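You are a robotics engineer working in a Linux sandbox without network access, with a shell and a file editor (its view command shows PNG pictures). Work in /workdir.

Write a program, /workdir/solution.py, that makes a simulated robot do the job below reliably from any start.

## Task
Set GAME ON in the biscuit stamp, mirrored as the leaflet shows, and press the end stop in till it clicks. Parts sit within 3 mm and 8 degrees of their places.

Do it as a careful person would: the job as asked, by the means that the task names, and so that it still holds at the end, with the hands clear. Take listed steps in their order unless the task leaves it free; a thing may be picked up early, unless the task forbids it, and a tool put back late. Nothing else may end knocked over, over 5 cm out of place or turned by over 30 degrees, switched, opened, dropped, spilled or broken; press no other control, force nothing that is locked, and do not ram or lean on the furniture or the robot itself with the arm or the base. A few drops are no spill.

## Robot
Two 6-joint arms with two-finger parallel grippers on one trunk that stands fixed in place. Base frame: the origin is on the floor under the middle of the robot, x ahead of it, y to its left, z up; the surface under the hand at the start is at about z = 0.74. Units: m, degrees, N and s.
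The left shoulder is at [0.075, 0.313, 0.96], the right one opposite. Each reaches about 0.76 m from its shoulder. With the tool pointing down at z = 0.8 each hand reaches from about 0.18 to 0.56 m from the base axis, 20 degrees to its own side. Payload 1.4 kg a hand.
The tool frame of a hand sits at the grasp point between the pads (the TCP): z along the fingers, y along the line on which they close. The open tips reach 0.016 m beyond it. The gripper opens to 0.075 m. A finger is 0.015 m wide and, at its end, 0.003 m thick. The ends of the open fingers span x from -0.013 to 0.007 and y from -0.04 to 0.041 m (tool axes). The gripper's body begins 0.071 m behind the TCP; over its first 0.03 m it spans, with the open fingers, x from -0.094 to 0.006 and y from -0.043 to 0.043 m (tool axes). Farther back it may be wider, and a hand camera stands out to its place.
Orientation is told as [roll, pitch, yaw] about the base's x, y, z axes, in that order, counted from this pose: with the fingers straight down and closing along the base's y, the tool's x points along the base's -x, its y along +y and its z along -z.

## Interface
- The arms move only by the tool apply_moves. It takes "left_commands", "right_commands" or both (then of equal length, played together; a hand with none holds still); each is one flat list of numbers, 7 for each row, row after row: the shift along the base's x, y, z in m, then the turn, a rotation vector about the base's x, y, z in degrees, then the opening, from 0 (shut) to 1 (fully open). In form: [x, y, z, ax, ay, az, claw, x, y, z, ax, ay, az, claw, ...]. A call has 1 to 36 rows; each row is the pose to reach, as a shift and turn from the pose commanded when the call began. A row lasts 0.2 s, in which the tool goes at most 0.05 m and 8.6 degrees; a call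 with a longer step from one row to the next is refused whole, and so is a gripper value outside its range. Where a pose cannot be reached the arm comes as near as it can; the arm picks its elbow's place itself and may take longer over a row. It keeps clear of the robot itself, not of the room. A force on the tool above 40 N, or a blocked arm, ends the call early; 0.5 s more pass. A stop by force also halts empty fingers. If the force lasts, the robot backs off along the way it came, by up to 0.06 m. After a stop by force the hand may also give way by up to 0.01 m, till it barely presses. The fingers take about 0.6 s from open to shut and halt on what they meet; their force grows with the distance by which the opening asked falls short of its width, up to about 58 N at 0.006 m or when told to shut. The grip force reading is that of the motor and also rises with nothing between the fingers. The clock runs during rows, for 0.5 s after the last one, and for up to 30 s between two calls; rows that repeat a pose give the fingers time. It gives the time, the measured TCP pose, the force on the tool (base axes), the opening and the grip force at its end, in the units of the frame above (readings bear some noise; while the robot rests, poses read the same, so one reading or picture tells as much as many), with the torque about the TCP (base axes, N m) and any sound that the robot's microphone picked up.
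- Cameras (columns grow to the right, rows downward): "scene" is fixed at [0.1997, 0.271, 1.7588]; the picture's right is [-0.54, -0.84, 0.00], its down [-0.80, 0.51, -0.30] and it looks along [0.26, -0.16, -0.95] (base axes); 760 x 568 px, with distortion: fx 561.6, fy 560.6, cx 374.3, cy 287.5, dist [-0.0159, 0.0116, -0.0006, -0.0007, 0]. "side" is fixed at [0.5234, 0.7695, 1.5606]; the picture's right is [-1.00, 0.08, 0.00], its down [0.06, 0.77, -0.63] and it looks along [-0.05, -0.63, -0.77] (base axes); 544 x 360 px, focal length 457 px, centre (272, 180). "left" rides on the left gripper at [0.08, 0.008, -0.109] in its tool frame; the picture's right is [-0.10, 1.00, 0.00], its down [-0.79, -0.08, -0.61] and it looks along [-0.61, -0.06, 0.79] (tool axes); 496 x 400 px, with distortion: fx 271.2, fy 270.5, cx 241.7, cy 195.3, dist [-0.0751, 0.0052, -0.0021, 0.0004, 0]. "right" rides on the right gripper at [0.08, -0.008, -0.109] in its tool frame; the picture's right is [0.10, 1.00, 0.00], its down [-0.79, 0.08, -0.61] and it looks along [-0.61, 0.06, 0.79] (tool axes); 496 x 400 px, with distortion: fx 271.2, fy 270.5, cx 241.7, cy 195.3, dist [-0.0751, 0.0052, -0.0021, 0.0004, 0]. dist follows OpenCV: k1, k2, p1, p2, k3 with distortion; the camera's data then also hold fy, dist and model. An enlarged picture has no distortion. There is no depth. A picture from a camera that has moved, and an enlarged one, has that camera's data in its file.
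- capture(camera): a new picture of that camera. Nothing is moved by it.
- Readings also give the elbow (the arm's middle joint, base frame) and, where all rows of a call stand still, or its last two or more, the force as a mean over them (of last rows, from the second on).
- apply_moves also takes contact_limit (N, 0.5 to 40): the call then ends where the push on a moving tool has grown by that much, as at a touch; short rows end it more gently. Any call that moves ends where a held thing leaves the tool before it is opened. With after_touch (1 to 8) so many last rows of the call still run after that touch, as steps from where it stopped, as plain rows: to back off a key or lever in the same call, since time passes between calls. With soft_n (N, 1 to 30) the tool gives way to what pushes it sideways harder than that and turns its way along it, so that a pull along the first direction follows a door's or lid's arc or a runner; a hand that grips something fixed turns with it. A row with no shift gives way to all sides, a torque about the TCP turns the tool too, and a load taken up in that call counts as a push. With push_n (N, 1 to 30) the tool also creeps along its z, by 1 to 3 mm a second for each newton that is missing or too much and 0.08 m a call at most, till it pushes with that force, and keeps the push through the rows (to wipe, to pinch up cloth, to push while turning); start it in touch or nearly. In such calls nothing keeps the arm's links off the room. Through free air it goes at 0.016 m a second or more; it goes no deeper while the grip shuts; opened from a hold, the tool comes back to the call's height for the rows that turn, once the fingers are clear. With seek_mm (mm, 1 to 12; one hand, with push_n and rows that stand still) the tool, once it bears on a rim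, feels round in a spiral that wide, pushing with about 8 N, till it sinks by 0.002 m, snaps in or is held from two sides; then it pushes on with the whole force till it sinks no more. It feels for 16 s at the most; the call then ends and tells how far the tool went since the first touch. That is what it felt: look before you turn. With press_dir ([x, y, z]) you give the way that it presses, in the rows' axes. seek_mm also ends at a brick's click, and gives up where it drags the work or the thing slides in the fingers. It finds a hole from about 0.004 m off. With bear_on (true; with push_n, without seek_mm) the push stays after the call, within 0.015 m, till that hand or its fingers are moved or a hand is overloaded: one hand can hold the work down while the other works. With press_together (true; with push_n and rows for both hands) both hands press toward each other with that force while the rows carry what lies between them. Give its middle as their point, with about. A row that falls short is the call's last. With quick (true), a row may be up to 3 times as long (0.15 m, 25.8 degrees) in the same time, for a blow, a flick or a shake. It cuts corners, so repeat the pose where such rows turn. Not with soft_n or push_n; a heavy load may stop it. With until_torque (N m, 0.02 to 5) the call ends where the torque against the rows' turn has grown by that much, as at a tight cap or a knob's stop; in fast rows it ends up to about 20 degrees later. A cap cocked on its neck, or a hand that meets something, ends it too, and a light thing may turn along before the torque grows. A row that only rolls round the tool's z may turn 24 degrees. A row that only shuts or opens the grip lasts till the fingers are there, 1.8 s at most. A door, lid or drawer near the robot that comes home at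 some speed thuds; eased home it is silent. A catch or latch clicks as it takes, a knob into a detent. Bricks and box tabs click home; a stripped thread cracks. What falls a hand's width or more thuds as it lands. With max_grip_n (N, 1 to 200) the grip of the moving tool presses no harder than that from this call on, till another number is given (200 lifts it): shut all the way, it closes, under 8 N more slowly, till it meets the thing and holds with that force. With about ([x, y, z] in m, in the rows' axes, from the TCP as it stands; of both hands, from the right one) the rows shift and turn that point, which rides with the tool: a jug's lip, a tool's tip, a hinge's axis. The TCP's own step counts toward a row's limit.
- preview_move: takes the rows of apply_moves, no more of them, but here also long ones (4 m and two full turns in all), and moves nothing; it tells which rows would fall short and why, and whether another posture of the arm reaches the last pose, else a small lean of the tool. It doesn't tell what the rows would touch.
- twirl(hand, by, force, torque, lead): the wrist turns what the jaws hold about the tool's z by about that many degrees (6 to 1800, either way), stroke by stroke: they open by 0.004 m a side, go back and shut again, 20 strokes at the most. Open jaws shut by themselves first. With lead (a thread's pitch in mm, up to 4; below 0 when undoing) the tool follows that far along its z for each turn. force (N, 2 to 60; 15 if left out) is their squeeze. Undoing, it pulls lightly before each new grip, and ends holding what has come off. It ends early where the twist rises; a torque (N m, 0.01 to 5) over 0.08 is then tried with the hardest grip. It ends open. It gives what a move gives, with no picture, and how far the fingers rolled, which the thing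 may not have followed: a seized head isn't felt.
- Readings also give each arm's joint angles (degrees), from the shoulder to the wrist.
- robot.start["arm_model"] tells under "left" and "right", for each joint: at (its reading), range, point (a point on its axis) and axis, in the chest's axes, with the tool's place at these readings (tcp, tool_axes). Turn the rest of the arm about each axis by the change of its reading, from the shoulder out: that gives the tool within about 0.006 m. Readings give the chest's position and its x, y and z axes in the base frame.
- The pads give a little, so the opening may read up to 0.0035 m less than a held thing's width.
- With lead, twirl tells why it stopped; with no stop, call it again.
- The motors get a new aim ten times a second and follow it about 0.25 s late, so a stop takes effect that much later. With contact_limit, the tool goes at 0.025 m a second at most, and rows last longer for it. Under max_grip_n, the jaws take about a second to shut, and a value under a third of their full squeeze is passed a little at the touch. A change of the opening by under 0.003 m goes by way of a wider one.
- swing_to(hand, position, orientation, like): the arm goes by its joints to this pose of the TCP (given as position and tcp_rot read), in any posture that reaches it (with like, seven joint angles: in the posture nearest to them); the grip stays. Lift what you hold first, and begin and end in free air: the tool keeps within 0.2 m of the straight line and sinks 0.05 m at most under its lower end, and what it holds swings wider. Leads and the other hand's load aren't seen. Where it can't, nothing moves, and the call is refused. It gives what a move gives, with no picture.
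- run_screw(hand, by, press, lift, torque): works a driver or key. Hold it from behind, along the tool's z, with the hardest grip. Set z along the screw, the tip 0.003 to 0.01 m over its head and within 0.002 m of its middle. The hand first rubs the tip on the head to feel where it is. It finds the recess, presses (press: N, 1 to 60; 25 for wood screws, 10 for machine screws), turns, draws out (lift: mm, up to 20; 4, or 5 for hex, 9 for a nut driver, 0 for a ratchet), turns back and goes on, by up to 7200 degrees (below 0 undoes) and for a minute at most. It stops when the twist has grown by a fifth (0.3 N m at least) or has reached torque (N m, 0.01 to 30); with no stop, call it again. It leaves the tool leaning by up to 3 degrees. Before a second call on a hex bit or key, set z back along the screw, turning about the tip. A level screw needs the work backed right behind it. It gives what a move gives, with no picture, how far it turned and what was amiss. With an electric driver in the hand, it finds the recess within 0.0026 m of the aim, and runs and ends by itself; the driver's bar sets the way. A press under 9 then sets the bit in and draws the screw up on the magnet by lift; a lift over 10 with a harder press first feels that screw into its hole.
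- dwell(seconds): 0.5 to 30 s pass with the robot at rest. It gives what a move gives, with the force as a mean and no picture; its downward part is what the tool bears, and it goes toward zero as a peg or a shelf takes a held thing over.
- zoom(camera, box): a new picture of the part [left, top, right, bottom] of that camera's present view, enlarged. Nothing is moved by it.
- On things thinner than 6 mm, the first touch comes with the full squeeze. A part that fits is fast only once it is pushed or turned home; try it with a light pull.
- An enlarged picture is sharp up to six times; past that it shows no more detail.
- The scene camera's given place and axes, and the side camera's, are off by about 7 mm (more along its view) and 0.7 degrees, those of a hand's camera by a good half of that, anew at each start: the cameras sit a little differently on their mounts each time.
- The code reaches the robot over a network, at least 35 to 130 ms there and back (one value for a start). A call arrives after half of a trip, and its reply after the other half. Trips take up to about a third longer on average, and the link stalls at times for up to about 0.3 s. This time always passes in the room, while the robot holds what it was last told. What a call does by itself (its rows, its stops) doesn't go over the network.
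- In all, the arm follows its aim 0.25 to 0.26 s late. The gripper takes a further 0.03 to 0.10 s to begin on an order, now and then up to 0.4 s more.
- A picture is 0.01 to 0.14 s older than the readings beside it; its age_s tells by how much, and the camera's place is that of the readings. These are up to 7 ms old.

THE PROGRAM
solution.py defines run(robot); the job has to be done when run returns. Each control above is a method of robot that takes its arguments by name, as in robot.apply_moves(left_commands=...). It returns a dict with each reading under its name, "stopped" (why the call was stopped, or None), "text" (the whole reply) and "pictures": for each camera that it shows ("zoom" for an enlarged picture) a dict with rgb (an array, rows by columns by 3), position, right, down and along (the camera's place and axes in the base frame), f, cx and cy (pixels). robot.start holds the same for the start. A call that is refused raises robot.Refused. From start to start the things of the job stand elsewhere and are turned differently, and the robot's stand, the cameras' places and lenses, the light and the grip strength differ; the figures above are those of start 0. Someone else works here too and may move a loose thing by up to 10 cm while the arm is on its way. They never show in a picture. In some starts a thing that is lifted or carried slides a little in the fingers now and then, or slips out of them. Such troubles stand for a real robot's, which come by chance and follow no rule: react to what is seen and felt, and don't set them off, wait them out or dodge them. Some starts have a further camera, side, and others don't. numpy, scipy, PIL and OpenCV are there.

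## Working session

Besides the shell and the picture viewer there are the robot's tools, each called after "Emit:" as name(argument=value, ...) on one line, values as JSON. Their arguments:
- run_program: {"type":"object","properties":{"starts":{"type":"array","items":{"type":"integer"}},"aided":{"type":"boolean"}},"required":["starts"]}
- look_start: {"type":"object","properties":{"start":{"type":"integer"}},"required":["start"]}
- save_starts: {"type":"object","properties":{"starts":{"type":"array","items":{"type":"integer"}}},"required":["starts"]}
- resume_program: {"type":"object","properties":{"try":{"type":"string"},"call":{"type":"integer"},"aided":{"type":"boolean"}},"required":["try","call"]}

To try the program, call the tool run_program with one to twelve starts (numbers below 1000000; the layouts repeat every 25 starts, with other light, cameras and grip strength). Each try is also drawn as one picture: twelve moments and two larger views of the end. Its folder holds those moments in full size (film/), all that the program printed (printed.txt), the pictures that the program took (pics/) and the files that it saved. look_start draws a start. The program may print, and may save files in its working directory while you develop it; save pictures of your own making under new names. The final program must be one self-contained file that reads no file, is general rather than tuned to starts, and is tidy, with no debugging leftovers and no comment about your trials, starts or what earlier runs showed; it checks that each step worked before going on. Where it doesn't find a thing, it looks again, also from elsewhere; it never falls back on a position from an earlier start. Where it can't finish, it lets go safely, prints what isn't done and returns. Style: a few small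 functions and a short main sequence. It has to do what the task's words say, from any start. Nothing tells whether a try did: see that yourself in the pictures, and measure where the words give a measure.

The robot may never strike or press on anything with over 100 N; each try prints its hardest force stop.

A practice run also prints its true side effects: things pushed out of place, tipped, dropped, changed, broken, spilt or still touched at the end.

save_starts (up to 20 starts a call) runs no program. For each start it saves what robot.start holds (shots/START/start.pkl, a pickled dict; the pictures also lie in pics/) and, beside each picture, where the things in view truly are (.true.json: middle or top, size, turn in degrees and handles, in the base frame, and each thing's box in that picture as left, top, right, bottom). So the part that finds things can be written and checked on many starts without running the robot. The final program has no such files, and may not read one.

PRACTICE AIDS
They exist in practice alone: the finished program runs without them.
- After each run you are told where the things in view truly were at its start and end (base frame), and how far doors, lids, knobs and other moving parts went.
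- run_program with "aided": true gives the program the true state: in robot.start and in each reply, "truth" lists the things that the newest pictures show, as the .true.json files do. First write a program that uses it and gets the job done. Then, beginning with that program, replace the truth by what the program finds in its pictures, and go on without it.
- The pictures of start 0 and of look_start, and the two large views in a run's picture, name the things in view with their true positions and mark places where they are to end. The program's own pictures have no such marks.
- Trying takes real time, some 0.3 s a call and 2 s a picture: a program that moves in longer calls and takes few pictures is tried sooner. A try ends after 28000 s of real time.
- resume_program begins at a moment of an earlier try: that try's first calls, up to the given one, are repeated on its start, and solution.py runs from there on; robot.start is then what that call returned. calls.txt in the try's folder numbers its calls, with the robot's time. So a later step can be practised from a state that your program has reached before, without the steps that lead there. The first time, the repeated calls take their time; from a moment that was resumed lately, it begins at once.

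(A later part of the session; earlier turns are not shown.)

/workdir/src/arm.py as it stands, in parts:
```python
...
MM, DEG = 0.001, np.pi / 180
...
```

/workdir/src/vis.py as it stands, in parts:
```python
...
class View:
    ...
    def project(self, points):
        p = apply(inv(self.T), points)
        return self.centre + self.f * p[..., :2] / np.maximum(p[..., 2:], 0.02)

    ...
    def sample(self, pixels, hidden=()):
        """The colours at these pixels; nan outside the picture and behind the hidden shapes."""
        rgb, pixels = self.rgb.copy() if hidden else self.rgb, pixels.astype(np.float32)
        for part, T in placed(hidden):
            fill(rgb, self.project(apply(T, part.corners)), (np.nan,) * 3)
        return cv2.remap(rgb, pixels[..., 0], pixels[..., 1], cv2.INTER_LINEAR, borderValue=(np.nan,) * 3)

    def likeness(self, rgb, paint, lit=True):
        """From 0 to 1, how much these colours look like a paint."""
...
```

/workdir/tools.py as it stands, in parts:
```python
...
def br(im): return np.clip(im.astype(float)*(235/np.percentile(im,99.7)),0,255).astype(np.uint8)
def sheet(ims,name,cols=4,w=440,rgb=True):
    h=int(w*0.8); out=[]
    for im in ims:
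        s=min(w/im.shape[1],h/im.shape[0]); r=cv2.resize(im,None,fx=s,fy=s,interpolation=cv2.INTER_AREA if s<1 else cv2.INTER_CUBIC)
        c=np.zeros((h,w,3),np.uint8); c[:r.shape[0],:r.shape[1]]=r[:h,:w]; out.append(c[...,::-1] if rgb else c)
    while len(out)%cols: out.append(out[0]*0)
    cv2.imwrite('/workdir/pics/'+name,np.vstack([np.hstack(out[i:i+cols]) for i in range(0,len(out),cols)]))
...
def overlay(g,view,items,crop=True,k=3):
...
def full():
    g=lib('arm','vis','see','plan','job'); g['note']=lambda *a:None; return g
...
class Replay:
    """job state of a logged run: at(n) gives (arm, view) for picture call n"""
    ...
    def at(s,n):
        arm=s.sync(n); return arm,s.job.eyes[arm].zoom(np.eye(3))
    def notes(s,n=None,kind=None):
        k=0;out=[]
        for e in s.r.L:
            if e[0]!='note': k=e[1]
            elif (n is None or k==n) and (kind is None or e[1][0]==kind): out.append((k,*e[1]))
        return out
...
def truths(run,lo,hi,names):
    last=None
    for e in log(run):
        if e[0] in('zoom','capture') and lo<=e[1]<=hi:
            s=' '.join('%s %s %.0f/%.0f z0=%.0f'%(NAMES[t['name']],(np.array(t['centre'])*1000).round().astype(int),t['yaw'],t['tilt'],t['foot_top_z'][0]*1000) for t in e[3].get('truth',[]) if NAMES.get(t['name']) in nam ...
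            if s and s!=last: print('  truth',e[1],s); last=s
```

```bash
cd /workdir; cat src/see.py; cat tools.py; cat lg.py; cat v1.py
```

```text
# ---------------------------------------------------------------- finding the parts

TABLE, FLOOR, WALL = 0.74, 0.017, 0.0244
GRID = np.stack([*np.meshgrid(np.arange(0.24, 0.74, 0.002), np.arange(-0.54, 0.54, 0.002))], -1)
GRID = np.dstack([GRID, np.full(GRID.shape[:2], TABLE + 0.014)])
CUBE = np.array(list(itertools.product((-1, 1), repeat=3)))
FIXED_DOUBT = np.array([0.02, 0.02, 0.02, 0.7 * DEG, 0.7 * DEG, 10 * DEG])
FIRST_DOUBT = np.array([0.01, 0.01, 0.01, 2.5 * DEG, 2.5 * DEG, 6 * DEG])
NEXT_DOUBT = np.array([0.004, 0.004, 0.0025, 0.8 * DEG, 0.8 * DEG, 2 * DEG])
SYMMETRIC = ("N", "O", "blank", "stop")


def slot(name):
    """Where a part ends up along the stamp."""
    return 0.071 if name == "stop" else -0.074 + 0.02 * ORDER.index(name)


def in_stamp(stamp, x, height=0.0):
    return stamp @ pose(p=(x, 0, FLOOR + height))


def over_channel(stamp, T):
    x, y, _ = apply(inv(stamp), T[:3, 3])
    return abs(x) < 0.092 and abs(y) < 0.022


def in_channel(name, stamp, T):
    """Whether a part stands on the channel's floor, the right way round."""
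    at = inv(stamp) @ T
    along = abs(at[0, 0]) if name in SYMMETRIC else at[0, 0]
    return abs(at[0, 3]) < 0.077 and abs(at[1, 3]) < 0.002 and along > 0.985 and at[2, 2] > 0.985


class Camera:
    """A fixed camera, or one that rides on an arm."""

    def __init__(self, robot, name, arm=None):
        self.robot, self.name, self.arm = robot, name, arm
        self.wide = View(robot.start["pictures"][name])
        self.mount = inv(arm.T) @ self.wide.T if arm else None

    def place(self):
        return self.arm.T @ self.mount if self.arm else self.wide.T

    def capture(self):
        self.wide = View(self.robot.capture(camera=self.name)["pictures"][self.name], self.place(), self.wide)
        return self.wide

    def zoom(self, points):
        """An enlarged picture that holds these points."""
        self.wide.T, size = self.place(), np.array(self.wide.rgb.shape[1::-1])
        pixels = np.clip(self.wide.project(points), 0, size)
        half = size * np.clip(np.max(np.ptp(pixels, axis=0) / size) / 2, 1 / 12, 0.5)
        centre = np.clip((pixels.min(0) + pixels.max(0)) / 2, half, size - half)
        reply = self.robot.zoom(camera=self.name, box=[int(round(v)) for v in (*centre - half, *centre + half)])
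        return View(reply["pictures"]["zoom"], self.place(), self.wide)

    def level(self, stamp):
        """Shifts a fixed camera along its view till the stamp stands on the table, and gives the stamp's pose."""
        along = self.wide.T[:3, 2]
        step = np.r_[along * (TABLE - stamp[2, 3]) / along[2] * (self.arm is None), 0, 0, 0]
        self.wide.T = moved(self.wide.T, step)
        return moved(stamp, step)

    def calibrate(self):
        """Corrects where a hand's camera sits, by the open fingertips in its picture."""
        tips, shanks = finger_shape(Arm.SPAN, [TIP]), finger_shape(Arm.SPAN, [SHANK])
        view = self.zoom(apply(self.arm.T, CUBE * (0.01, 0.05, 0.015)))
        view.T, T, share = self.mount, np.eye(4), 0
        for reaches in ((9, 7, 5, 4, 3), (3, 2, 1.2), (0.8, 0.6, 0.6)):
            share, T = fit(view, tips, T, np.repeat([0.005, 0.4 * DEG], 3), [(shanks, T)], reaches, np.eye(4))
        note("calibrate", self.name, share, T[:3, 3] / MM)  # dbg
        if share > 0.52:
            self.mount = inv(T) @ self.mount
        return share > 0.52


def blobs(view, paint):
    """Places on the table that show a tile's worth of a paint, the clearest first."""
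    mask = view.likeness(view.sample(view.project(GRID)), paint).astype(np.float32)
    strength = cv2.GaussianBlur(mask, (0, 0), 4) - 1.3 * cv2.blur(mask, (35, 35))
    peaks = (strength == cv2.dilate(strength, np.ones((15, 15)))) & (strength > 0.1)
    return GRID[peaks][np.argsort(-strength[peaks])] - 0.014 * Z


def loaded(stamp, tiles):
    """The shapes of the tiles in the stamp; tiles tells where along it each one stands."""
    return [(SHAPES[name], in_stamp(stamp, x)) for name, x in tiles.items()]


def track_stamp(view, guess, radius, yaws, doubt, tiles, hidden=()):
    """The best fit of the stamp within a radius and some turns of a guess."""
    def refine(T, *stages):
        prior = T
        for reaches in stages:
            share, T = fit(view, SHAPES["stamp"], T, doubt, [*loaded(T, tiles), *hidden], reaches, prior)
        return share - min(0.02 * (difference(T, guess)[2] / doubt[2]) ** 2, 0.2), T

    best = refine(guess, (3, 2, 1.2, 0.8, 0.6))
    if best[0] < 0.8:
        riders = [([box((-10, 10), (-11, 11), (7, 19), name)], in_stamp(pose(), x)) for name, x in tiles.items()]
        _, T = search(view, SHAPES["stamp"], guess, radius, yaws, 1.5 * MM, riders, hidden)
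        for x in (0, -7, 7, -14, 14):
            if best[0] < 0.77:
                best = max(best, refine(T @ pose(p=x * MM * X), (7, 5, 4, 3), (2, 1.2, 0.8, 0.6)), key=first)
    return best


def find_stamp(camera, before, tiles):
    """The stamp's pose, or None. Its ends are told apart by the bay and the tall wall."""
    def look(guess, ends):
        view = camera.zoom(apply(guess, CUBE * (0.11, 0.036, 0.02) + 0.018 * Z))
        fits = [track_stamp(view, guess @ pose(turn(end * Z)), 0.012, np.arange(-6, 7, 1.5) * DEG, FIXED_DOUBT, tiles) for end in ends]
        note("stamp", camera.name, [f[0] for f in fits])  # dbg
        return max(fits, key=first)

    share, T = (0, None) if before is None else look(before, [0])
    if share < 0.7:
        _, guess = search(camera.wide, SHAPES["stamp"], pose(p=(0.46, 0, TABLE)), 0.27, np.arange(0, 180, 5) * DEG, 2.5 * MM)
        ends = [0, np.pi] if not tiles else [np.pi * (guess[:3, 0] @ before[:3, 0] < 0)]
        share, T = max((share, T), look(guess, ends), key=first)
    return camera.level(T) if share > 0.5 else None


def match_tile(view, name, guess, doubt, others, known):
    """How well a tile standing near a guess matches a view, and its pose. A known turn is favoured."""
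    def match(T, radius, yaw):
        score, T = search(view, SHAPES[name], T, radius, (yaw + np.arange(-8, 9, 4)) * DEG, 0.6 * MM)
        share, T = fit(view, SHAPES[name], T, doubt, others)
        return score + share, T

    score, T = match(guess, 0.012, 0) if known else (0, guess)
    if score > 1.2:
        return score + 0.4, T
    _, found = search(view, SHAPES[name], guess, 0.012, np.arange(0, 360, 7.5) * DEG, 0.6 * MM)
    return max([(score + 0.4, T)] + [match(found, 0.006, yaw) for yaw in range(0, 180 if name in SYMMETRIC else 360, 90)], key=first)


def find_tile(camera, name, stamp, tiles, last):
    """A tile's pose, on the table or in the stamp, or None. It is looked for first where it was left."""
    others = [(SHAPES["stamp"], stamp), *loaded(stamp, {other: x for other, x in tiles.items() if other != name})]
    guesses = [] if last is None else [last]
    for place in blobs(camera.wide, name)[:5]:
        higher = pose(stamp[:3, :3], camera.wide.on_level(place + 0.014 * Z, stamp[2, 3] + 0.031) - 0.014 * Z)
        guess = higher if over_channel(stamp, higher) else pose(p=place)
        guesses += [guess] * (last is None or norm((guess - last)[:2, 3]) > 0.008)
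    best = (0.9, None)
    for guess in guesses:
        doubt = FIXED_DOUBT * (1, 1, 0.05 if over_channel(stamp, guess) else 0.2, 1, 1, 1)
        known = guess is last or name in tiles and over_channel(stamp, guess)
        match = match_tile(camera.zoom(apply(guess, CUBE * 0.03)), name, guess, doubt, others, known)
        note("tile", camera.name, name, *match)  # dbg
        best = max(best, match, key=first)
        if best[0] > 1.3:
            break
    return best[1]


def track_held(view, name, tool, T, others, settled):
    """The share of a held tile's edges that are met, and its pose: T, unless a free fit is clearly better."""
    axes = np.kron(np.eye(2), tool[:3, :3])
    doubt = lambda slide, spin: axes @ np.diag(np.square([slide, 0.3 * MM, slide, 0.4 * DEG, spin, 0.4 * DEG])) @ axes.T
    share, near = fit(view, SHAPES[name], T, doubt(0.1 * MM, 0.2 * DEG) if settled else doubt(1 * MM, 1 * DEG), others,
                      (0.6,) if settled else (3, 2, 1.2, 0.8, 0.6))
    best = (share + 0.2, share, T if settled else near)
    for spin in (0, -15, 15) if share < 0.6 else ():
        start = moved(T, np.r_[0, 0, 0, spin * DEG * tool[:3, 1]])
        share, far = fit(view, SHAPES[name], start, doubt(3 * MM, 8 * DEG), others, (7, 5, 4, 3, 2, 1.2, 0.8, 0.6))
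        best = max(best, (share * (share > 0.55), share, far), key=first)
    return best[1:]
import cv2, numpy as np, pickle
def br(im): return np.clip(im.astype(float)*(235/np.percentile(im,99.7)),0,255).astype(np.uint8)
def sheet(ims,name,cols=4,w=440,rgb=True):
    h=int(w*0.8); out=[]
    for im in ims:
        s=min(w/im.shape[1],h/im.shape[0]); r=cv2.resize(im,None,fx=s,fy=s,interpolation=cv2.INTER_AREA if s<1 else cv2.INTER_CUBIC)
        c=np.zeros((h,w,3),np.uint8); c[:r.shape[0],:r.shape[1]]=r[:h,:w]; out.append(c[...,::-1] if rgb else c)
    while len(out)%cols: out.append(out[0]*0)
    cv2.imwrite('/workdir/pics/'+name,np.vstack([np.hstack(out[i:i+cols]) for i in range(0,len(out),cols)]))
def lib(*names):
    g={}
    exec(compile(''.join(open(f'/workdir/src/{n}.py').read() for n in names),'lib','exec'),g)
    return g
NAMES={'purple letter tile':'N','blue letter tile':'O','blank tile':'blank','green letter tile':'E','pink letter tile':'M','orange letter tile':'A','red letter tile':'G','end stop':'stop','biscuit stamp':'stamp'}
def overlay(g,view,items,crop=True,k=3):
    im=cv2.resize(br(view.rgb),None,fx=k,fy=k,interpolation=cv2.INTER_CUBIC); allp=[]
    for parts,T,others in items:
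        P,ac,inner,_=g['visible_edges'](view,parts,T,others)
        if not len(P): continue
        uv=(view.project(g['apply'](T,P))+.5)*k-.5; allp.append(uv)
        for (u,v),i in zip(uv,inner): cv2.circle(im,(int(round(u)),int(round(v))),2,(255,0,0) if i else (0,255,255),-1)
    if crop and allp:
        a=np.vstack(allp); lo=np.maximum(a.min(0)-40,0).astype(int); hi=(a.max(0)+40).astype(int); im=im[lo[1]:hi[1],lo[0]:hi[0]]
    return im
np.set_printoptions(precision=2,suppress=True,linewidth=220)
import json,glob,os
def picture(run,n,cam=None):
    f=sorted(glob.glob(f'/workdir/runs/{run}/pics/{n:03d}_{cam or "*"}.png'))[0]
    p=json.load(open(f[:-4]+'.json')); p['rgb']=cv2.imread(f)[...,::-1].copy(); return p
def log(run): return pickle.load(open(glob.glob(f'/workdir/runs/{run}')[0]+'/log.pkl','rb'))
def full():
    g=lib('arm','vis','see','plan','job'); g['note']=lambda *a:None; return g
_logs={}
def picture(run,n,cam=None):
    d=glob.glob(f'/workdir/runs/{run}')[0]
    if n==0: f=f'{d}/pics/000_{cam}.png'
    else:
        if d not in _logs: _logs[d]=[e[1] for e in log(run) if e[0] in('zoom','capture')]
        fs=sorted((x for x in glob.glob(d+'/pics/*.png') if '/000_' not in x),key=lambda x:int(os.path.basename(x).split('_')[0]))
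        f=fs[_logs[d].index(n)]
    p=json.load(open(f[:-4]+'.json')); p['rgb']=cv2.imread(f)[...,::-1].copy(); return p
def sub(f,a,b):
    f='/workdir/src/'+f+'.py'; s=open(f).read(); assert s.count(a)==1,(f,a,s.count(a)); open(f,'w').write(s.replace(a,b))
class Fake:
    def __init__(s,run):
        s.run=run; s.L=log(run); s.start=dict(s.L[0][3]); s.start['pictures']={c:picture(run,0,c) for c in s.start['pictures']}
    def zoom(s,**k): return {'pictures':{'zoom':picture(s.run,s.n)}}
    def capture(s,camera): return {'pictures':{camera:picture(s.run,s.n)}}
class Replay:
    """job state of a logged run: at(n) gives (arm, view) for picture call n"""
    def __init__(s,g,run):
        s.g=g; s.r=Fake(run); s.job=g['Job'](s.r); n=0
        for e in s.r.L:
            if e[0]=='zoom': n=e[1]
            if e[0]=='note' and e[1][0]=='calibrate' and e[1][2]>0.7:
                arm=s.sync(n); s.job.eyes[arm].calibrate()
    def sync(s,n):
        last=[e for e in s.r.L if e[0] in('apply_moves','swing_to','dwell') and e[1]<n][-1]
        for a in s.job.arms: a.read(last[3])
        s.r.n=n; cam=[e for e in s.r.L if e[0] in('zoom','capture') and e[1]==n][0][2]['camera']
        return {a.hand:a for a in s.job.arms}.get(cam)
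    def at(s,n):
        arm=s.sync(n); return arm,s.job.eyes[arm].zoom(np.eye(3))
    def notes(s,n=None,kind=None):
        k=0;out=[]
        for e in s.r.L:
            if e[0]!='note': k=e[1]
            elif (n is None or k==n) and (kind is None or e[1][0]==kind): out.append((k,*e[1]))
        return out
def metpic(g,view,parts,T,others,k=4,crop=None):
    P,ac,inner,paint=g['visible_edges'](view,parts,T,others); MM=0.001
    scale=view.f/np.median(g['apply'](g['inv'](view.T)@T,P)[:,2])*MM; b=view.project(g['apply'](T,P))
    off,clear=g['edge_offsets'](view,b,ac,inner,paint,max(3,int(round(0.6*scale)))); met=(np.abs(off)<3*max(.4,.12*scale))&(clear>.2)
    im=cv2.resize(br(view.rgb),None,fx=k,fy=k,interpolation=cv2.INTER_CUBIC); uv=(b+.5)*k-.5
    for (u,v),m,c in zip(uv,met,clear): cv2.circle(im,(int(round(u)),int(round(v))),2,(0,200,0) if m else (255,0,0) if c<=.2 else (0,0,255),-1)
    a=uv if crop is None else (view.project(g['apply'](T,crop))+.5)*k
    lo=np.maximum(a.min(0)-30,0).astype(int); hi=(a.max(0)+30).astype(int); return im[lo[1]:hi[1],lo[0]:hi[0]]
def truths(run,lo,hi,names):
    last=None
    for e in log(run):
        if e[0] in('zoom','capture') and lo<=e[1]<=hi:
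            s=' '.join('%s %s %.0f/%.0f z0=%.0f'%(NAMES[t['name']],(np.array(t['centre'])*1000).round().astype(int),t['yaw'],t['tilt'],t['foot_top_z'][0]*1000) for t in e[3].get('truth',[]) if NAMES.get(t['name']) in names)
            if s and s!=last: print('  truth',e[1],s); last=s
from tools import *
import sys,glob
g=lib('arm'); MM,DEG=g['MM'],g['DEG']
def fmt(v):
    if isinstance(v,np.ndarray) and v.shape==(4,4):
        R=v[:3,:3]; return '<%.1f %.1f %.1f|%.1f %.1f %.1f>'%(*v[:3,3]*1000,np.arctan2(R[2,1],R[2,2])/DEG,-np.arcsin(R[2,0])/DEG,np.arctan2(R[1,0],R[0,0])/DEG)
    if isinstance(v,np.ndarray) and v.shape==(3,3): return 'R(tilt %.0f)'%(np.arccos(min(1,-v[2,2]))/DEG)
    if isinstance(v,np.ndarray): return '['+' '.join('%.1f'%x for x in v.ravel())+']'
    if isinstance(v,(float,np.floating)): return '%.2f'%v
    if isinstance(v,list): return '['+' '.join(fmt(x) for x in v)+']' if len(v)<5 and not any(isinstance(x,tuple) for x in v) else '[%d]'%len(v)
    return str(v)
if __name__=='__main__':
    L=pickle.load(open(glob.glob(f'runs/{sys.argv[1]}')[0]+'/log.pkl','rb'))
    lo,hi=(int(sys.argv[2]),int(sys.argv[3])) if len(sys.argv)>3 and sys.argv[2].isdigit() else (0,1e9)
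    only=[a for a in sys.argv[2:] if not a.isdigit()]
    n=0;last=-1
    for e in L:
        if e[0]!='note':
            n=e[1]
            if lo<=n<=hi and e[0] in('apply_moves','swing_to','dwell') and ('moves' in only or e[3].get('stopped') or 'heard' in e[3]):
                r=e[3]; h='left' if 'left_commands' in e[2] or e[2].get('hand')=='left' else 'right'; c=e[2].get(h+'_commands',[0]*7)
                print(f"   {n} {h[0]} t={r['t']:.0f} rows={len(c)//7} cmd={fmt(np.array(c[-7:-4])*1000)} p={fmt(np.array(r[h+'_position'])*1000)} F={fmt(np.array(r[h+'_contact_force']))} gap={r[h+'_finger_gap']*1000:.1f}",r.get('stopped') or '',r.get('heard',''))
        elif lo<=n<=hi and e[1][0]!='aim' and (not [o for o in only if o!='moves'] or e[1][0] in only): print(n,*[fmt(v) for v in e[1]])
from tools import *
import sys
g=full(); run=sys.argv[1]; R=Replay(g,run); ims=[]
for n in map(int,sys.argv[2:]):
    arm,view=R.at(n); items=[]
    fing=(g['finger_shape'](arm.gap),arm.T)
    held=[(g['SHAPES'][x[2]],arm.T@x[4]) for x in R.notes(n,'see_held')]
    st=[(g['SHAPES']['stamp'],x[3]) for x in R.notes(n,'see_stamp')]
    tl=[(g['SHAPES'][x[2]],x[4]) for x in R.notes(n,'see_tile')]
    for p,T in held+tl: items.append((p,T,[fing]+st))
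    for p,T in st: items.append((p,T,[fing]+held))
    im=overlay(g,view,items,crop=False,k=2); cv2.putText(im,str(n),(10,40),0,1.3,(255,255,0),3); ims.append(im)
sheet(ims,'a.png',3 if len(ims)>4 else 2,660 if len(ims)>4 else 900)
```

```bash
cd /workdir; ls runs; for s in 25 26 30 32; do echo == $s; python3 lg.py "011_start$s" SETBACK; done
```

```text
002_start0
003_start11
003_start2
003_start3
004_start0
005_start1
006_start2
007_start1
007_start10
007_start11
007_start4
007_start7
007_start9
008_start1
008_start4
009_start10
009_start7
010_start25
010_start26
010_start30
010_start32
011_start25
011_start26
011_start30
011_start32
== 25
14 SETBACK N it is not where it was seen
73 SETBACK N it jams in the channel
259 SETBACK blank it jams in the channel
296 SETBACK blank it jams in the channel
475 SETBACK M it jams in the channel
685 SETBACK G it jams in the channel
709 SETBACK stop it has moved in the fingers
741 SETBACK stop the stamp is not where it was seen
745 SETBACK stop no way was found to take it to the bay
747 SETBACK stop no way was found to take it to the bay
749 SETBACK stop no way was found to take it to the bay
751 SETBACK stop no way was found to take it to the bay
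753 SETBACK stop no way was found to take it to the bay
755 SETBACK stop no way was found to take it to the bay
757 SETBACK stop no way was found to take it to the bay
759 SETBACK stop no way was found to take it to the bay
761 SETBACK stop no way was found to take it to the bay
763 SETBACK stop no way was found to take it to the bay
765 SETBACK stop no way was found to take it to the bay
== 26
210 SETBACK E it did not go into the bay
346 SETBACK A it is not where it was seen
354 SETBACK A it is not where it was seen
362 SETBACK A it is not where it was seen
370 SETBACK A it is not where it was seen
378 SETBACK A it is not where it was seen
386 SETBACK A it is not where it was seen
394 SETBACK A it is not where it was seen
402 SETBACK A it is not where it was seen
410 SETBACK A it is not where it was seen
418 SETBACK A it is not where it was seen
426 SETBACK A it is not where it was seen
434 SETBACK A it is not where it was seen
442 SETBACK A it is not where it was seen
450 SETBACK A it is not where it was seen
== 30
29 SETBACK N it did not go into the bay
246 SETBACK E it is not where it was seen
251 SETBACK E no way was found to take it to the bay
254 SETBACK E no way was found to take it to the bay
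257 SETBACK E no way was found to take it to the bay
260 SETBACK E no way was found to take it to the bay
263 SETBACK E no way was found to take it to the bay
266 SETBACK E no way was found to take it to the bay
269 SETBACK E no way was found to take it to the bay
272 SETBACK E no way was found to take it to the bay
275 SETBACK E no way was found to take it to the bay
278 SETBACK E no way was found to take it to the bay
281 SETBACK E no way was found to take it to the bay
284 SETBACK E no way was found to take it to the bay
287 SETBACK E no way was found to take it to the bay
== 32
150 SETBACK blank it did not go into the bay
214 SETBACK blank the stamp is not where it was seen
   344 l t=691 rows=5 cmd=[-0.6 6.8 -50.9] p=[329.4 1.9 788.4] F=[0.2 1.0 0.4] gap=0.0 stopped in row 5 (left hand): the held thing left the tool; the commanded pose is now the measured one 
344 SETBACK M the left arm stopped: stopped in row 5 (left hand): the held thing left the tool; the commanded pose is now the measured one
462 SETBACK A it is not where it was seen
470 SETBACK A it is not where it was seen
478 SETBACK A it is not where it was seen
486 SETBACK A it is not where it was seen
494 SETBACK A it is not where it was seen
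502 SETBACK A it is not where it was seen
510 SETBACK A it is not where it was seen
518 SETBACK A it is not where it was seen
526 SETBACK A it is not where it was seen
534 SETBACK A it is not where it was seen
542 SETBACK A it is not where it was seen
550 SETBACK A it is not where it was seen
558 SETBACK A it is not where it was seen
```

```bash
cd /workdir; export OMP_NUM_THREADS=1; python3 lg.py 011_start26 335 360; python3 lg.py 011_start32 452 470;  python3 lg.py 011_start30 238 256; python3 lg.py 011_start25 1 16; python3 - <<'E'
from tools import *
g=full(); ims=[]
for run,n in (('011_start26',346),('011_start32',462),('011_start30',246),('011_start25',14)):
    R=Replay(g,run); arm,view=R.at(n)
    x=R.notes(n,'see_tile')[0]
    ims.append(overlay(g,view,[(g['SHAPES'][x[2]],x[4],[])],crop=False,k=2))
sheet(ims,'a.png',2,700)
E
```

```text
339 stamp scene [0.87]
340 tile scene M 1.98 <392.8 81.4 756.9|-1.3 -0.7 179.9>
340 survey M <399.3 81.5 740.0|-1.4 -0.6 179.9> <392.8 81.4 756.9|-1.3 -0.7 179.9> [20]
340 off M [0.7 -0.4 -0.1 0.1 -0.1 -0.0]
342 stamp scene [0.87]
343 tile scene A 1.70 <404.5 -193.1 740.0|-0.2 -0.4 -67.9>
343 survey A <399.3 81.5 740.0|-1.4 -0.6 179.8> <404.5 -193.1 740.0|-0.2 -0.4 -67.9> [17]
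343 off A [-31.9 274.5 -10.3 1.8 -1.4 112.2]
343 plan A 0.64 right <0.9 -0.0 26.8|180.0 10.0 -0.0> 0.00 <329.2 81.3 758.7|-1.4 -0.6 179.8> True
346 see_tile A 0.12 <405.4 -180.4 736.5|0.1 1.2 -70.9> <17.2 9.0 83.6|-180.0 8.7 3.1>
346 SETBACK A it is not where it was seen
350 stamp scene [0.87]
351 tile scene A 2.12 <404.5 -193.2 739.9|-0.2 -0.6 -68.0>
351 survey A <399.3 81.5 740.0|-1.4 -0.6 179.9> <404.5 -193.2 739.9|-0.2 -0.6 -68.0> [18]
351 off A [-31.8 274.6 -10.5 2.0 -1.6 112.1]
351 plan A 0.63 right <0.9 -0.0 26.8|180.0 10.0 -0.0> 0.00 <329.2 81.2 758.7|-1.4 -0.6 179.9> True
354 see_tile A 0.21 <405.8 -180.5 736.2|-0.0 0.5 -71.7> <16.2 3.5 83.0|-179.4 8.8 3.5>
354 SETBACK A it is not where it was seen
358 stamp scene [0.87]
359 tile scene A 2.12 <404.4 -193.3 739.9|-0.3 -0.8 -67.9>
359 survey A <399.3 81.5 740.0|-1.4 -0.6 179.8> <404.4 -193.3 739.9|-0.3 -0.8 -67.9> [18]
359 off A [-31.8 274.7 -10.5 2.1 -1.8 112.3]
359 plan A 0.63 right <0.9 -0.0 26.8|180.0 10.0 -0.0> 0.00 <329.2 81.3 758.7|-1.4 -0.6 179.8> True
458 stamp scene [0.91]
459 tile scene A 2.15 <349.5 2.9 740.5|0.4 0.3 -120.2>
459 survey A <576.2 -8.1 740.0|1.1 0.8 -172.0> <349.5 2.9 740.5|0.4 0.3 -120.2> [12]
459 off A [196.9 -42.2 -12.4 -1.1 0.2 51.8]
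459 plan A 1.26 right <2.8 -0.0 27.1|180.0 20.0 -0.0> 0.00 <506.3 -17.5 757.0|1.1 0.8 -172.0> True
462 see_tile A 0.10 <328.9 16.9 739.2|0.1 1.8 -120.7> <13.4 -2.2 81.7|179.8 17.9 0.1>
462 SETBACK A it is not where it was seen
466 stamp scene [0.91]
467 tile scene A 2.14 <349.4 3.0 741.2|0.5 0.3 -120.2>
467 survey A <576.2 -8.1 740.0|1.1 0.8 -172.0> <349.4 3.0 741.2|0.5 0.3 -120.2> [12]
467 off A [197.0 -42.3 -11.8 -1.0 0.2 51.9]
467 plan A 1.27 right <2.8 -0.0 27.1|180.0 20.0 -0.0> 0.00 <506.3 -17.5 757.0|1.1 0.8 -172.0> True
470 see_tile A 0.11 <328.6 16.6 739.3|0.2 1.7 -120.8> <15.2 -3.0 82.7|180.0 18.1 0.4>
470 SETBACK A it is not where it was seen
238 tile scene blank 1.74 <515.5 -70.4 757.1|1.1 0.1 175.9>
238 survey blank <476.9 -66.8 740.0|1.1 0.1 176.7> <515.5 -70.4 757.1|1.1 0.1 175.9> [13]
238 off blank [-4.8 1.7 -0.0 -0.0 -0.0 -0.8]
240 stamp scene [0.91]
241 tile scene E 1.69 <656.2 4.8 739.1|0.2 -0.1 -154.4>
241 survey E <476.9 -66.8 740.0|1.1 0.1 176.7> <656.2 4.8 739.1|0.2 -0.1 -154.4> [13]
241 off E [-160.8 -81.8 -16.6 -0.9 0.1 28.9]
241 plan E 21.13 left <5.5 -5.5 24.9|180.0 50.0 -45.0> -0.79 <350.0 0.0 740.0|0.0 -0.0 140.0> False
244 see_tile E 0.67 <664.6 -3.1 753.3|3.9 2.0 -154.4> <53.3 -9.3 52.1|144.4 31.3 -55.4>
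246 see_tile E 0.37 <663.9 -1.4 757.0|4.2 1.9 -155.1> <18.2 0.8 27.9|141.8 32.9 -56.0>
246 SETBACK E it is not where it was seen
250 stamp scene [0.91]
251 tile scene E 2.15 <656.4 4.7 738.5|0.2 -0.3 -154.4>
251 survey E <476.9 -66.8 740.0|1.1 0.1 176.7> <656.4 4.7 738.5|0.2 -0.3 -154.4> [13]
251 off E [-161.0 -81.8 -17.2 -0.9 -0.0 28.9]
251 SETBACK E no way was found to take it to the bay
253 stamp scene [0.91]
254 tile scene E 2.14 <656.5 4.7 738.3|0.2 -0.3 -154.4>
254 survey E <476.9 -66.8 740.0|1.1 0.1 176.7> <656.5 4.7 738.3|0.2 -0.3 -154.4> [13]
254 off E [-161.1 -81.7 -17.5 -0.9 -0.1 28.9]
254 SETBACK E no way was found to take it to the bay
256 stamp scene [0.91]
3 calibrate left 0.77 [-3.9 -0.7 4.9]
7 calibrate right 0.81 [-1.9 4.5 1.9]
10 stamp scene [0.68 0.82]
11 tile scene N 1.80 <349.1 71.6 740.8|0.5 -0.6 116.4>
11 survey N <541.6 80.1 740.0|-0.0 -0.1 -96.3> <349.1 71.6 740.8|0.5 -0.6 116.4> [16]
11 off N [103.6 -190.5 -16.4 -0.7 -0.7 -147.3]
11 plan N 2.57 left <0.0 4.6 26.9|180.0 30.0 90.0> 0.00 <533.9 10.2 758.2|0.0 0.1 83.7> True
14 see_tile N 0.00 <329.5 91.2 740.8|0.5 -0.6 112.4> <40.5 23.0 69.2|-150.7 -2.0 93.4>
14 SETBACK N it is not where it was seen
```

View /workdir/pics/a.png

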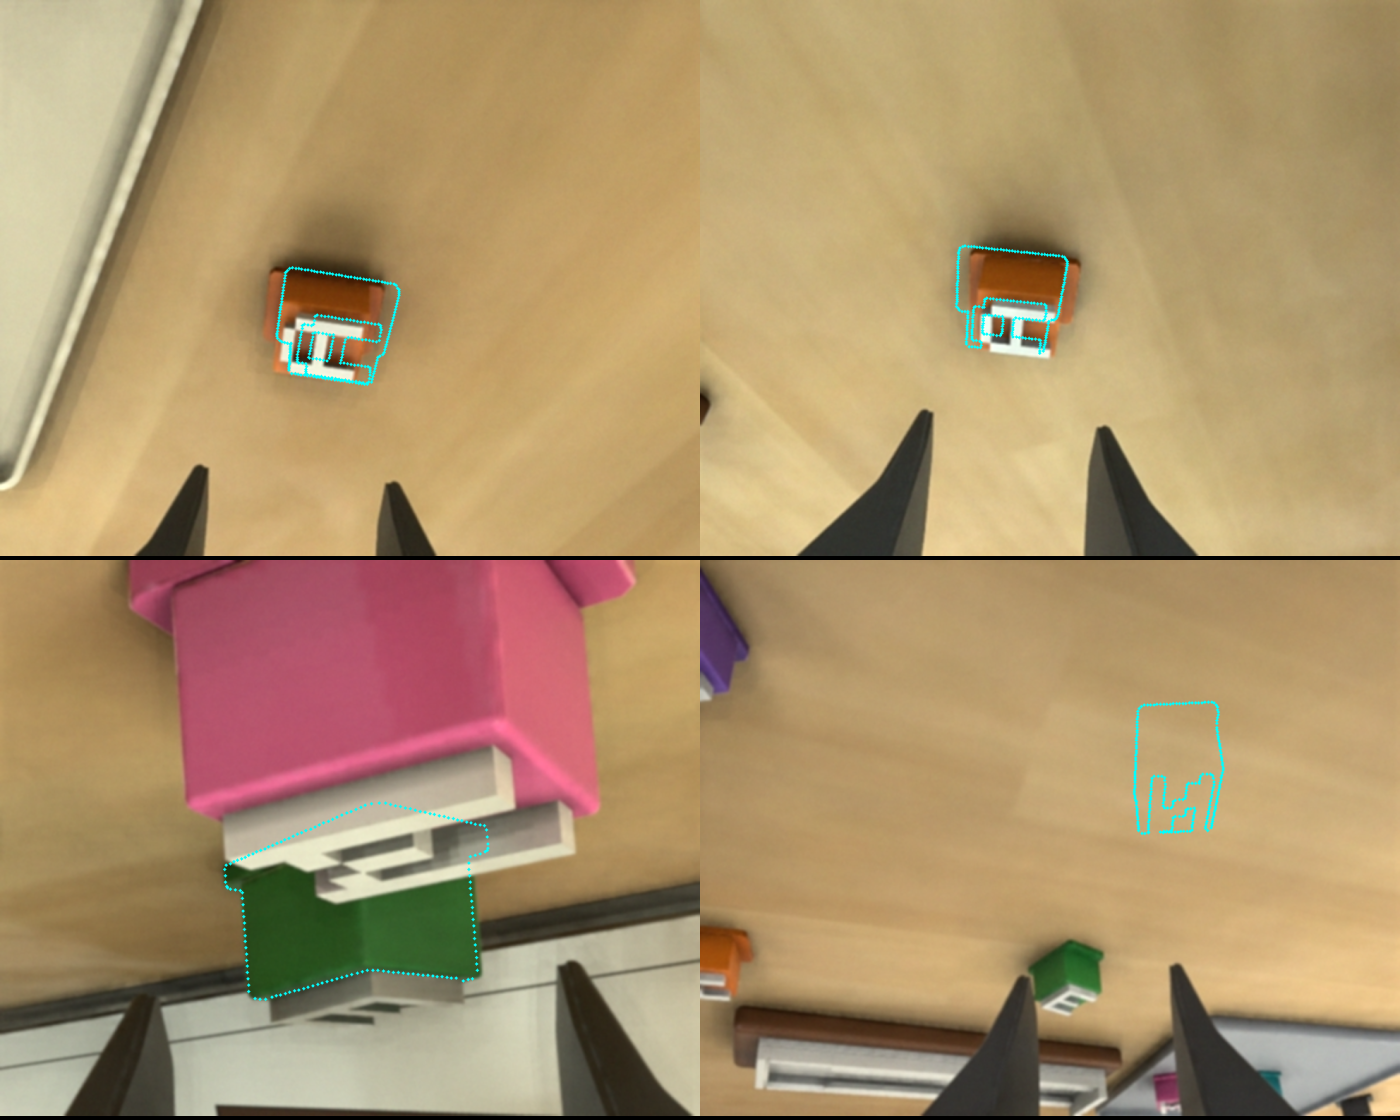

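```bash
cd /workdir; export OMP_NUM_THREADS=1; python3 - <<'E'
from tools import *
g=full(); ims=[]
for run,n in (('011_start26',346),('011_start32',462)):
    R=Replay(g,run); arm,view=R.at(n)
    x=R.notes(n,'see_tile')[0]
    c=view.project(x[4][:3,3]+[0,0,.01]).astype(int)
    crop=view.rgb[c[1]-45:c[1]+45,c[0]-55:c[0]+55]
    ims+= [br(crop)]+[np.repeat((view.likeness(crop,p)*255).astype(np.uint8)[...,None],3,2) for p in ('A','G','wood')]
    print(view.cast,view.light)
    for v in range(20,70,3):
        p=crop[v,48 if n==346 else 62]; print(v,p*view.light,g['hue'](p)-view.cast)
sheet(ims,'a.png',4,400)
E
```

```text
[-0.    0.01] 66.51751
20 [51.28 24.47  3.75] [0.69 1.44]
23 [53.39 25.56  5.11] [0.69 1.28]
26 [55.97 26.86  4.39] [0.69 1.43]
29 [62.84 32.3   8.62] [0.63 1.13]
32 [51.95 25.07  5.93] [0.68 1.17]
35 [46.4  27.6  13.69] [0.49 0.61]
38 [46.61 40.74 30.74] [0.13 0.26]
41 [98.03 97.38 88.07] [0.01 0.09]
44 [103.17 104.33  94.55] [-0.01  0.09]
47 [104.47 103.33  93.58] [0.01 0.09]
50 [102.06  97.16  86.74] [0.05 0.1 ]
53 [96.27 88.09 77.17] [0.09 0.12]
56 [82.12 72.2  60.51] [0.13 0.16]
59 [65.48 53.74 43.74] [0.19 0.19]
62 [51.9  38.79 28.96] [0.28 0.27]
65 [40.51 24.89 15.07] [0.45 0.44]
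68 [27.23 17.02 10.15] [0.42 0.42]
[-0.06 -0.05] 67.722176
20 [52.58 25.8   4.83] [0.72 1.38]
23 [54.5  26.89  3.89] [0.71 1.55]
26 [56.33 28.2   4.5 ] [0.7  1.51]
29 [57.83 29.14  4.97] [0.7  1.48]
32 [57.86 30.4   5.83] [0.66 1.41]
35 [60.15 30.91  6.88] [0.68 1.31]
38 [64.61 35.18 11.9 ] [0.63 1.01]
41 [53.35 29.83 10.35] [0.6  0.97]
44 [57.41 51.03 44.65] [0.17 0.18]
47 [56.68 57.02 53.29] [0.05 0.12]
50 [101.34 106.48 101.36] [0.01 0.1 ]
53 [100.58 106.69 100.86] [-0.    0.11]
56 [100.43 106.81 101.12] [-0.01  0.11]
59 [100.34 106.3  101.16] [-0.   0.1]
62 [100.72 106.66 100.97] [-0.    0.11]
65 [100.7  106.46 101.37] [0.  0.1]
68 [101.97 107.24 102.4 ] [0.01 0.1 ]
```

View /workdir/pics/a.png

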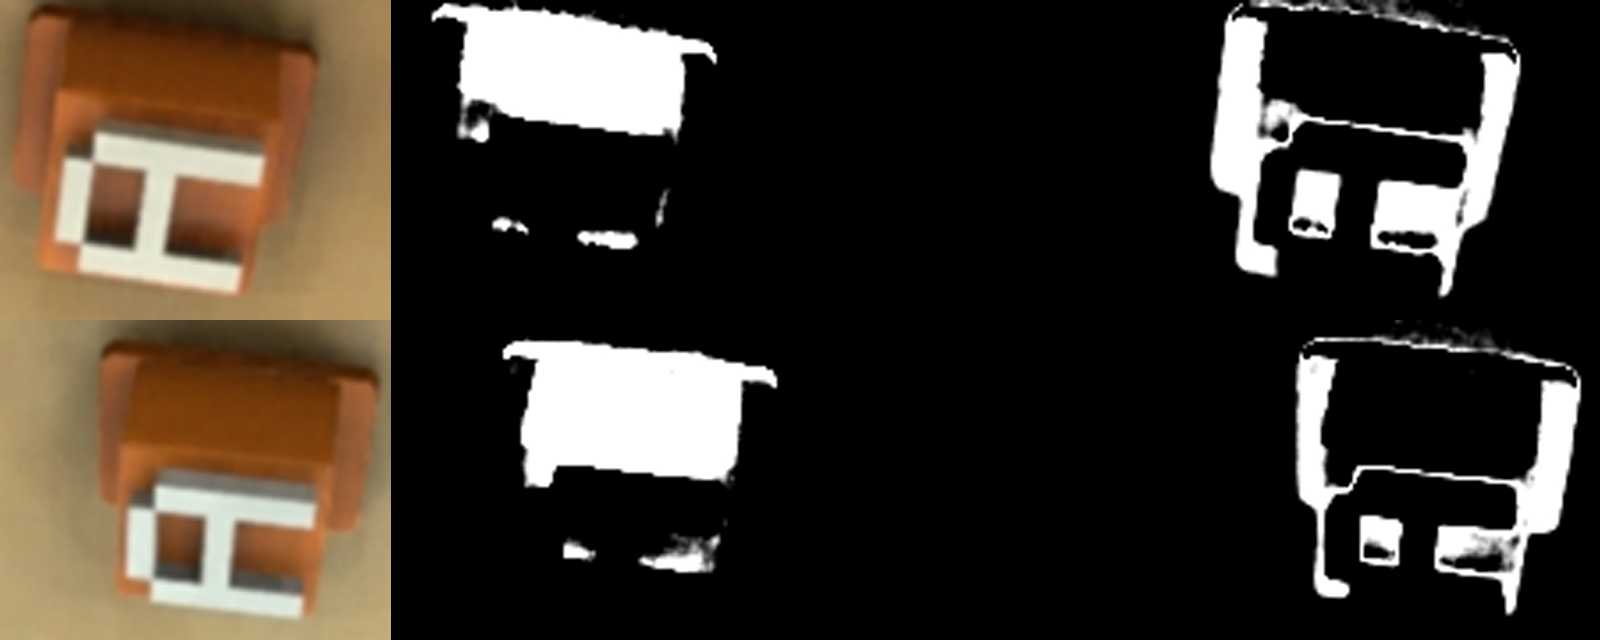

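```bash
cd /workdir; export OMP_NUM_THREADS=1; cat > c1.py <<'E'
from tools import *
g=full(); MM=.001
def col(view,T,pts):
    px=view.project(g['apply'](T,np.array(pts)*MM)); rgb=view.sample(px[None])[0]
    return [np.r_[g['hue'](p)-view.cast,p.mean()] for p in rgb]
for run in ('011_start25','011_start26','011_start32','011_start30'):
    R=Replay(g,run); W=[]
    for x in R.notes(None,'see_stamp')[::6]:
        arm,view=R.at(x[0])
        pts=[(a,b,14) for a in (40,60,80) for b in (-23,23)]+[(95,0,14)]+[(a,b,7) for a in (40,60,80) for b in (-26,26)]
        P=g['apply'](x[3],np.array(pts)*MM); px=view.project(P)
        pieces=g['placed']([(g['SHAPES']['stamp'],x[3]),(g['finger_shape'](arm.gap),arm.T)])
        r,w,u=g['first_hits'](view,pieces,px)
        W+=[c for c,k in zip(col(view,x[3],pts),w) if k==0 and np.isfinite(c).all()]
    W=np.array(W); print(run,'wood',len(W)); print(np.percentile(W,[5,25,50,75,95],axis=0).T)
for run,n in (('011_start26',346),('011_start32',462)):
    R=Replay(g,run); arm,view=R.at(n); x=R.notes(n,'see_tile')[0]
    c=view.project(x[4][:3,3]+[0,0,.01]).astype(int)
    crop=view.rgb[c[1]-45:c[1]+45,c[0]-55:c[0]+55]
    m=cv2.erode((view.likeness(crop,'wood')>.5).astype(np.uint8),np.ones((3,3)))>0
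    W=np.c_[g['hue'](crop[m])-view.cast,crop[m].mean(1)];print('A top'); print(np.percentile(W,[5,25,50,75,95],axis=0).T)
E
python3 c1.py
```

```text
011_start25 wood 146
[[0.15 0.24 0.28 0.32 0.43]
 [0.18 0.27 0.36 0.42 0.6 ]
 [0.34 0.43 0.49 0.59 0.66]]
011_start26 wood 92
[[0.07 0.19 0.29 0.36 0.41]
 [0.14 0.31 0.38 0.42 0.58]
 [0.33 0.48 0.55 0.69 0.96]]
011_start32 wood 85
[[0.18 0.25 0.3  0.33 0.39]
 [0.24 0.29 0.35 0.44 0.57]
 [0.3  0.34 0.42 0.59 0.82]]
011_start30 wood 52
[[0.   0.28 0.34 0.38 0.43]
 [0.09 0.33 0.38 0.48 0.61]
 [0.16 0.32 0.38 0.58 1.54]]
A top
[[0.42 0.47 0.5  0.53 0.56]
 [0.36 0.43 0.47 0.52 0.59]
 [0.56 0.64 0.68 0.74 0.85]]
A top
[[0.45 0.51 0.52 0.54 0.56]
 [0.48 0.52 0.54 0.57 0.62]
 [0.55 0.63 0.68 0.73 0.82]]
```

```bash
cd /workdir; export OMP_NUM_THREADS=1; ls runs/011_start25 | head; python3 lg.py 011_start25 697 748; python3 -c "
from tools import *
truths('011_start25',697,748,['stop','stamp'])"
```

```text
calls.txt
film
film.png
log.pkl
pics
printed.txt
solution.py
698 see_tile stop 0.78 <407.6 -117.0 743.6|3.0 -1.1 172.7> <22.6 0.4 38.9|-178.7 39.7 0.3>
701 closing <12.0 0.3 24.3|180.0 39.9 0.3> <12.0 0.0 24.1|180.0 40.0 -0.0>
702 gap 17.30 17.80
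704 see_held stop 0.63 <11.8 -0.1 24.5|180.0 40.0 -0.1> [-0.2 -0.1 0.2 -0.0 0.0 -0.1]
707 see_stamp 0.88 <561.4 142.0 741.1|0.3 -1.8 -92.5>
709 see_stamp 0.77 <561.8 142.7 741.3|0.3 -2.2 -92.5>
709 see_held stop 0.15 <11.8 -0.1 24.5|180.0 40.0 -0.1> [0.0 -0.0 -0.0 0.0 0.0 0.0]
709 SETBACK stop it has moved in the fingers
713 stamp scene [0.92]
713 survey stop <551.2 155.5 740.0|-0.3 0.3 -92.6> <0.0 0.0 0.0|0.0 -0.0 0.0> [8]
713 off stop [113.0 -539.2 -759.3 0.0 -0.5 92.6]
713 plan stop 20.66 left <6.7 -0.1 26.4|179.9 40.0 -0.1> 0.00 <430.0 80.0 740.0|0.0 -0.0 -140.0> False
723 stamp scene [0.92]
724 tile scene stop 2.31 <434.0 76.0 740.9|-0.0 -0.3 -140.3>
724 survey stop <551.2 155.5 740.0|-0.3 0.3 -92.6> <434.0 76.0 740.9|-0.0 -0.3 -140.3> [8]
724 off stop [13.7 -113.4 -16.3 0.3 -0.4 -47.6]
724 plan stop 17.17 right <6.1 -0.0 24.7|180.0 50.0 -0.0> 0.00 <548.0 84.3 759.7|-0.3 0.3 -92.6> True
727 see_tile stop 0.94 <441.1 76.5 739.7|-2.1 -0.9 -140.0> <43.0 -4.5 71.2|177.6 50.0 -0.4>
729 see_tile stop 0.66 <443.1 71.9 740.7|-2.8 -0.5 -139.4> <30.2 -5.6 32.5|178.4 49.7 -1.2>
732 see_tile stop 0.62 <442.6 70.9 741.1|-3.0 -0.4 -139.2> <26.9 -0.9 32.4|179.7 48.6 0.1>
736 closing <14.4 0.0 21.0|179.7 48.4 0.1> <14.1 0.0 22.0|180.0 50.0 -0.0>
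737 gap 16.90 17.80
739 see_held stop 0.74 <17.8 0.0 22.1|179.9 63.6 -0.0> [2.7 0.0 1.5 -0.0 13.6 0.0]
741 see_stamp 0.54 <556.1 148.0 748.9|-1.5 2.8 -92.1>
741 SETBACK stop the stamp is not where it was seen
745 stamp scene [0.92]
745 survey stop <551.2 155.5 740.0|-0.3 0.3 -92.6> <0.0 0.0 0.0|0.0 -0.0 0.0> [8]
745 off stop [113.1 -539.1 -759.3 0.0 -0.5 92.6]
745 SETBACK stop no way was found to take it to the bay
747 stamp scene [0.92]
747 survey stop <551.2 155.5 740.0|-0.3 0.3 -92.6> <0.0 0.0 0.0|0.0 -0.0 0.0> [8]
747 off stop [113.1 -539.1 -759.3 0.0 -0.5 92.6]
747 SETBACK stop no way was found to take it to the bay
  truth 698 stamp [562 147 756] -93/0 z0=740 stop [ 410 -108  749] 172/0 z0=740
  truth 704 stamp [562 147 756] -93/0 z0=740 stop [ 408 -107  796] 173/1 z0=787
  truth 707 stamp [562 147 756] -93/0 z0=740 stop [558  72 815] 88/2 z0=806
  truth 709 stamp [562 147 756] -93/0 z0=740 stop [556  76 780] 87/1 z0=770
  truth 712 stamp [562 147 756] -93/0 z0=740 stop [214 313 907] -66/36 z0=893
  truth 713 stamp [562 147 756] -93/0 z0=740 stop [213 313 907] -66/36 z0=893
  truth 722 stamp [562 147 756] -93/0 z0=740 stop [445  69 749] -140/0 z0=740
  truth 739 stamp [562 147 756] -93/0 z0=740 stop [442  67 798] -139/1 z0=789
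  truth 741 stamp [562 147 756] -93/0 z0=740 stop [559  84 814] -93/14 z0=802
  truth 744 stamp [562 147 756] -93/0 z0=740 stop [ 211 -314  909] 68/43 z0=894
  truth 748 stamp [562 147 756] -93/0 z0=740 stop [ 211 -314  910] 68/43 z0=894
```

```bash
cd /workdir; export OMP_NUM_THREADS=1; python3 v1.py 011_start25 704 707 709 732 739 741
```

```text
(no output)
```

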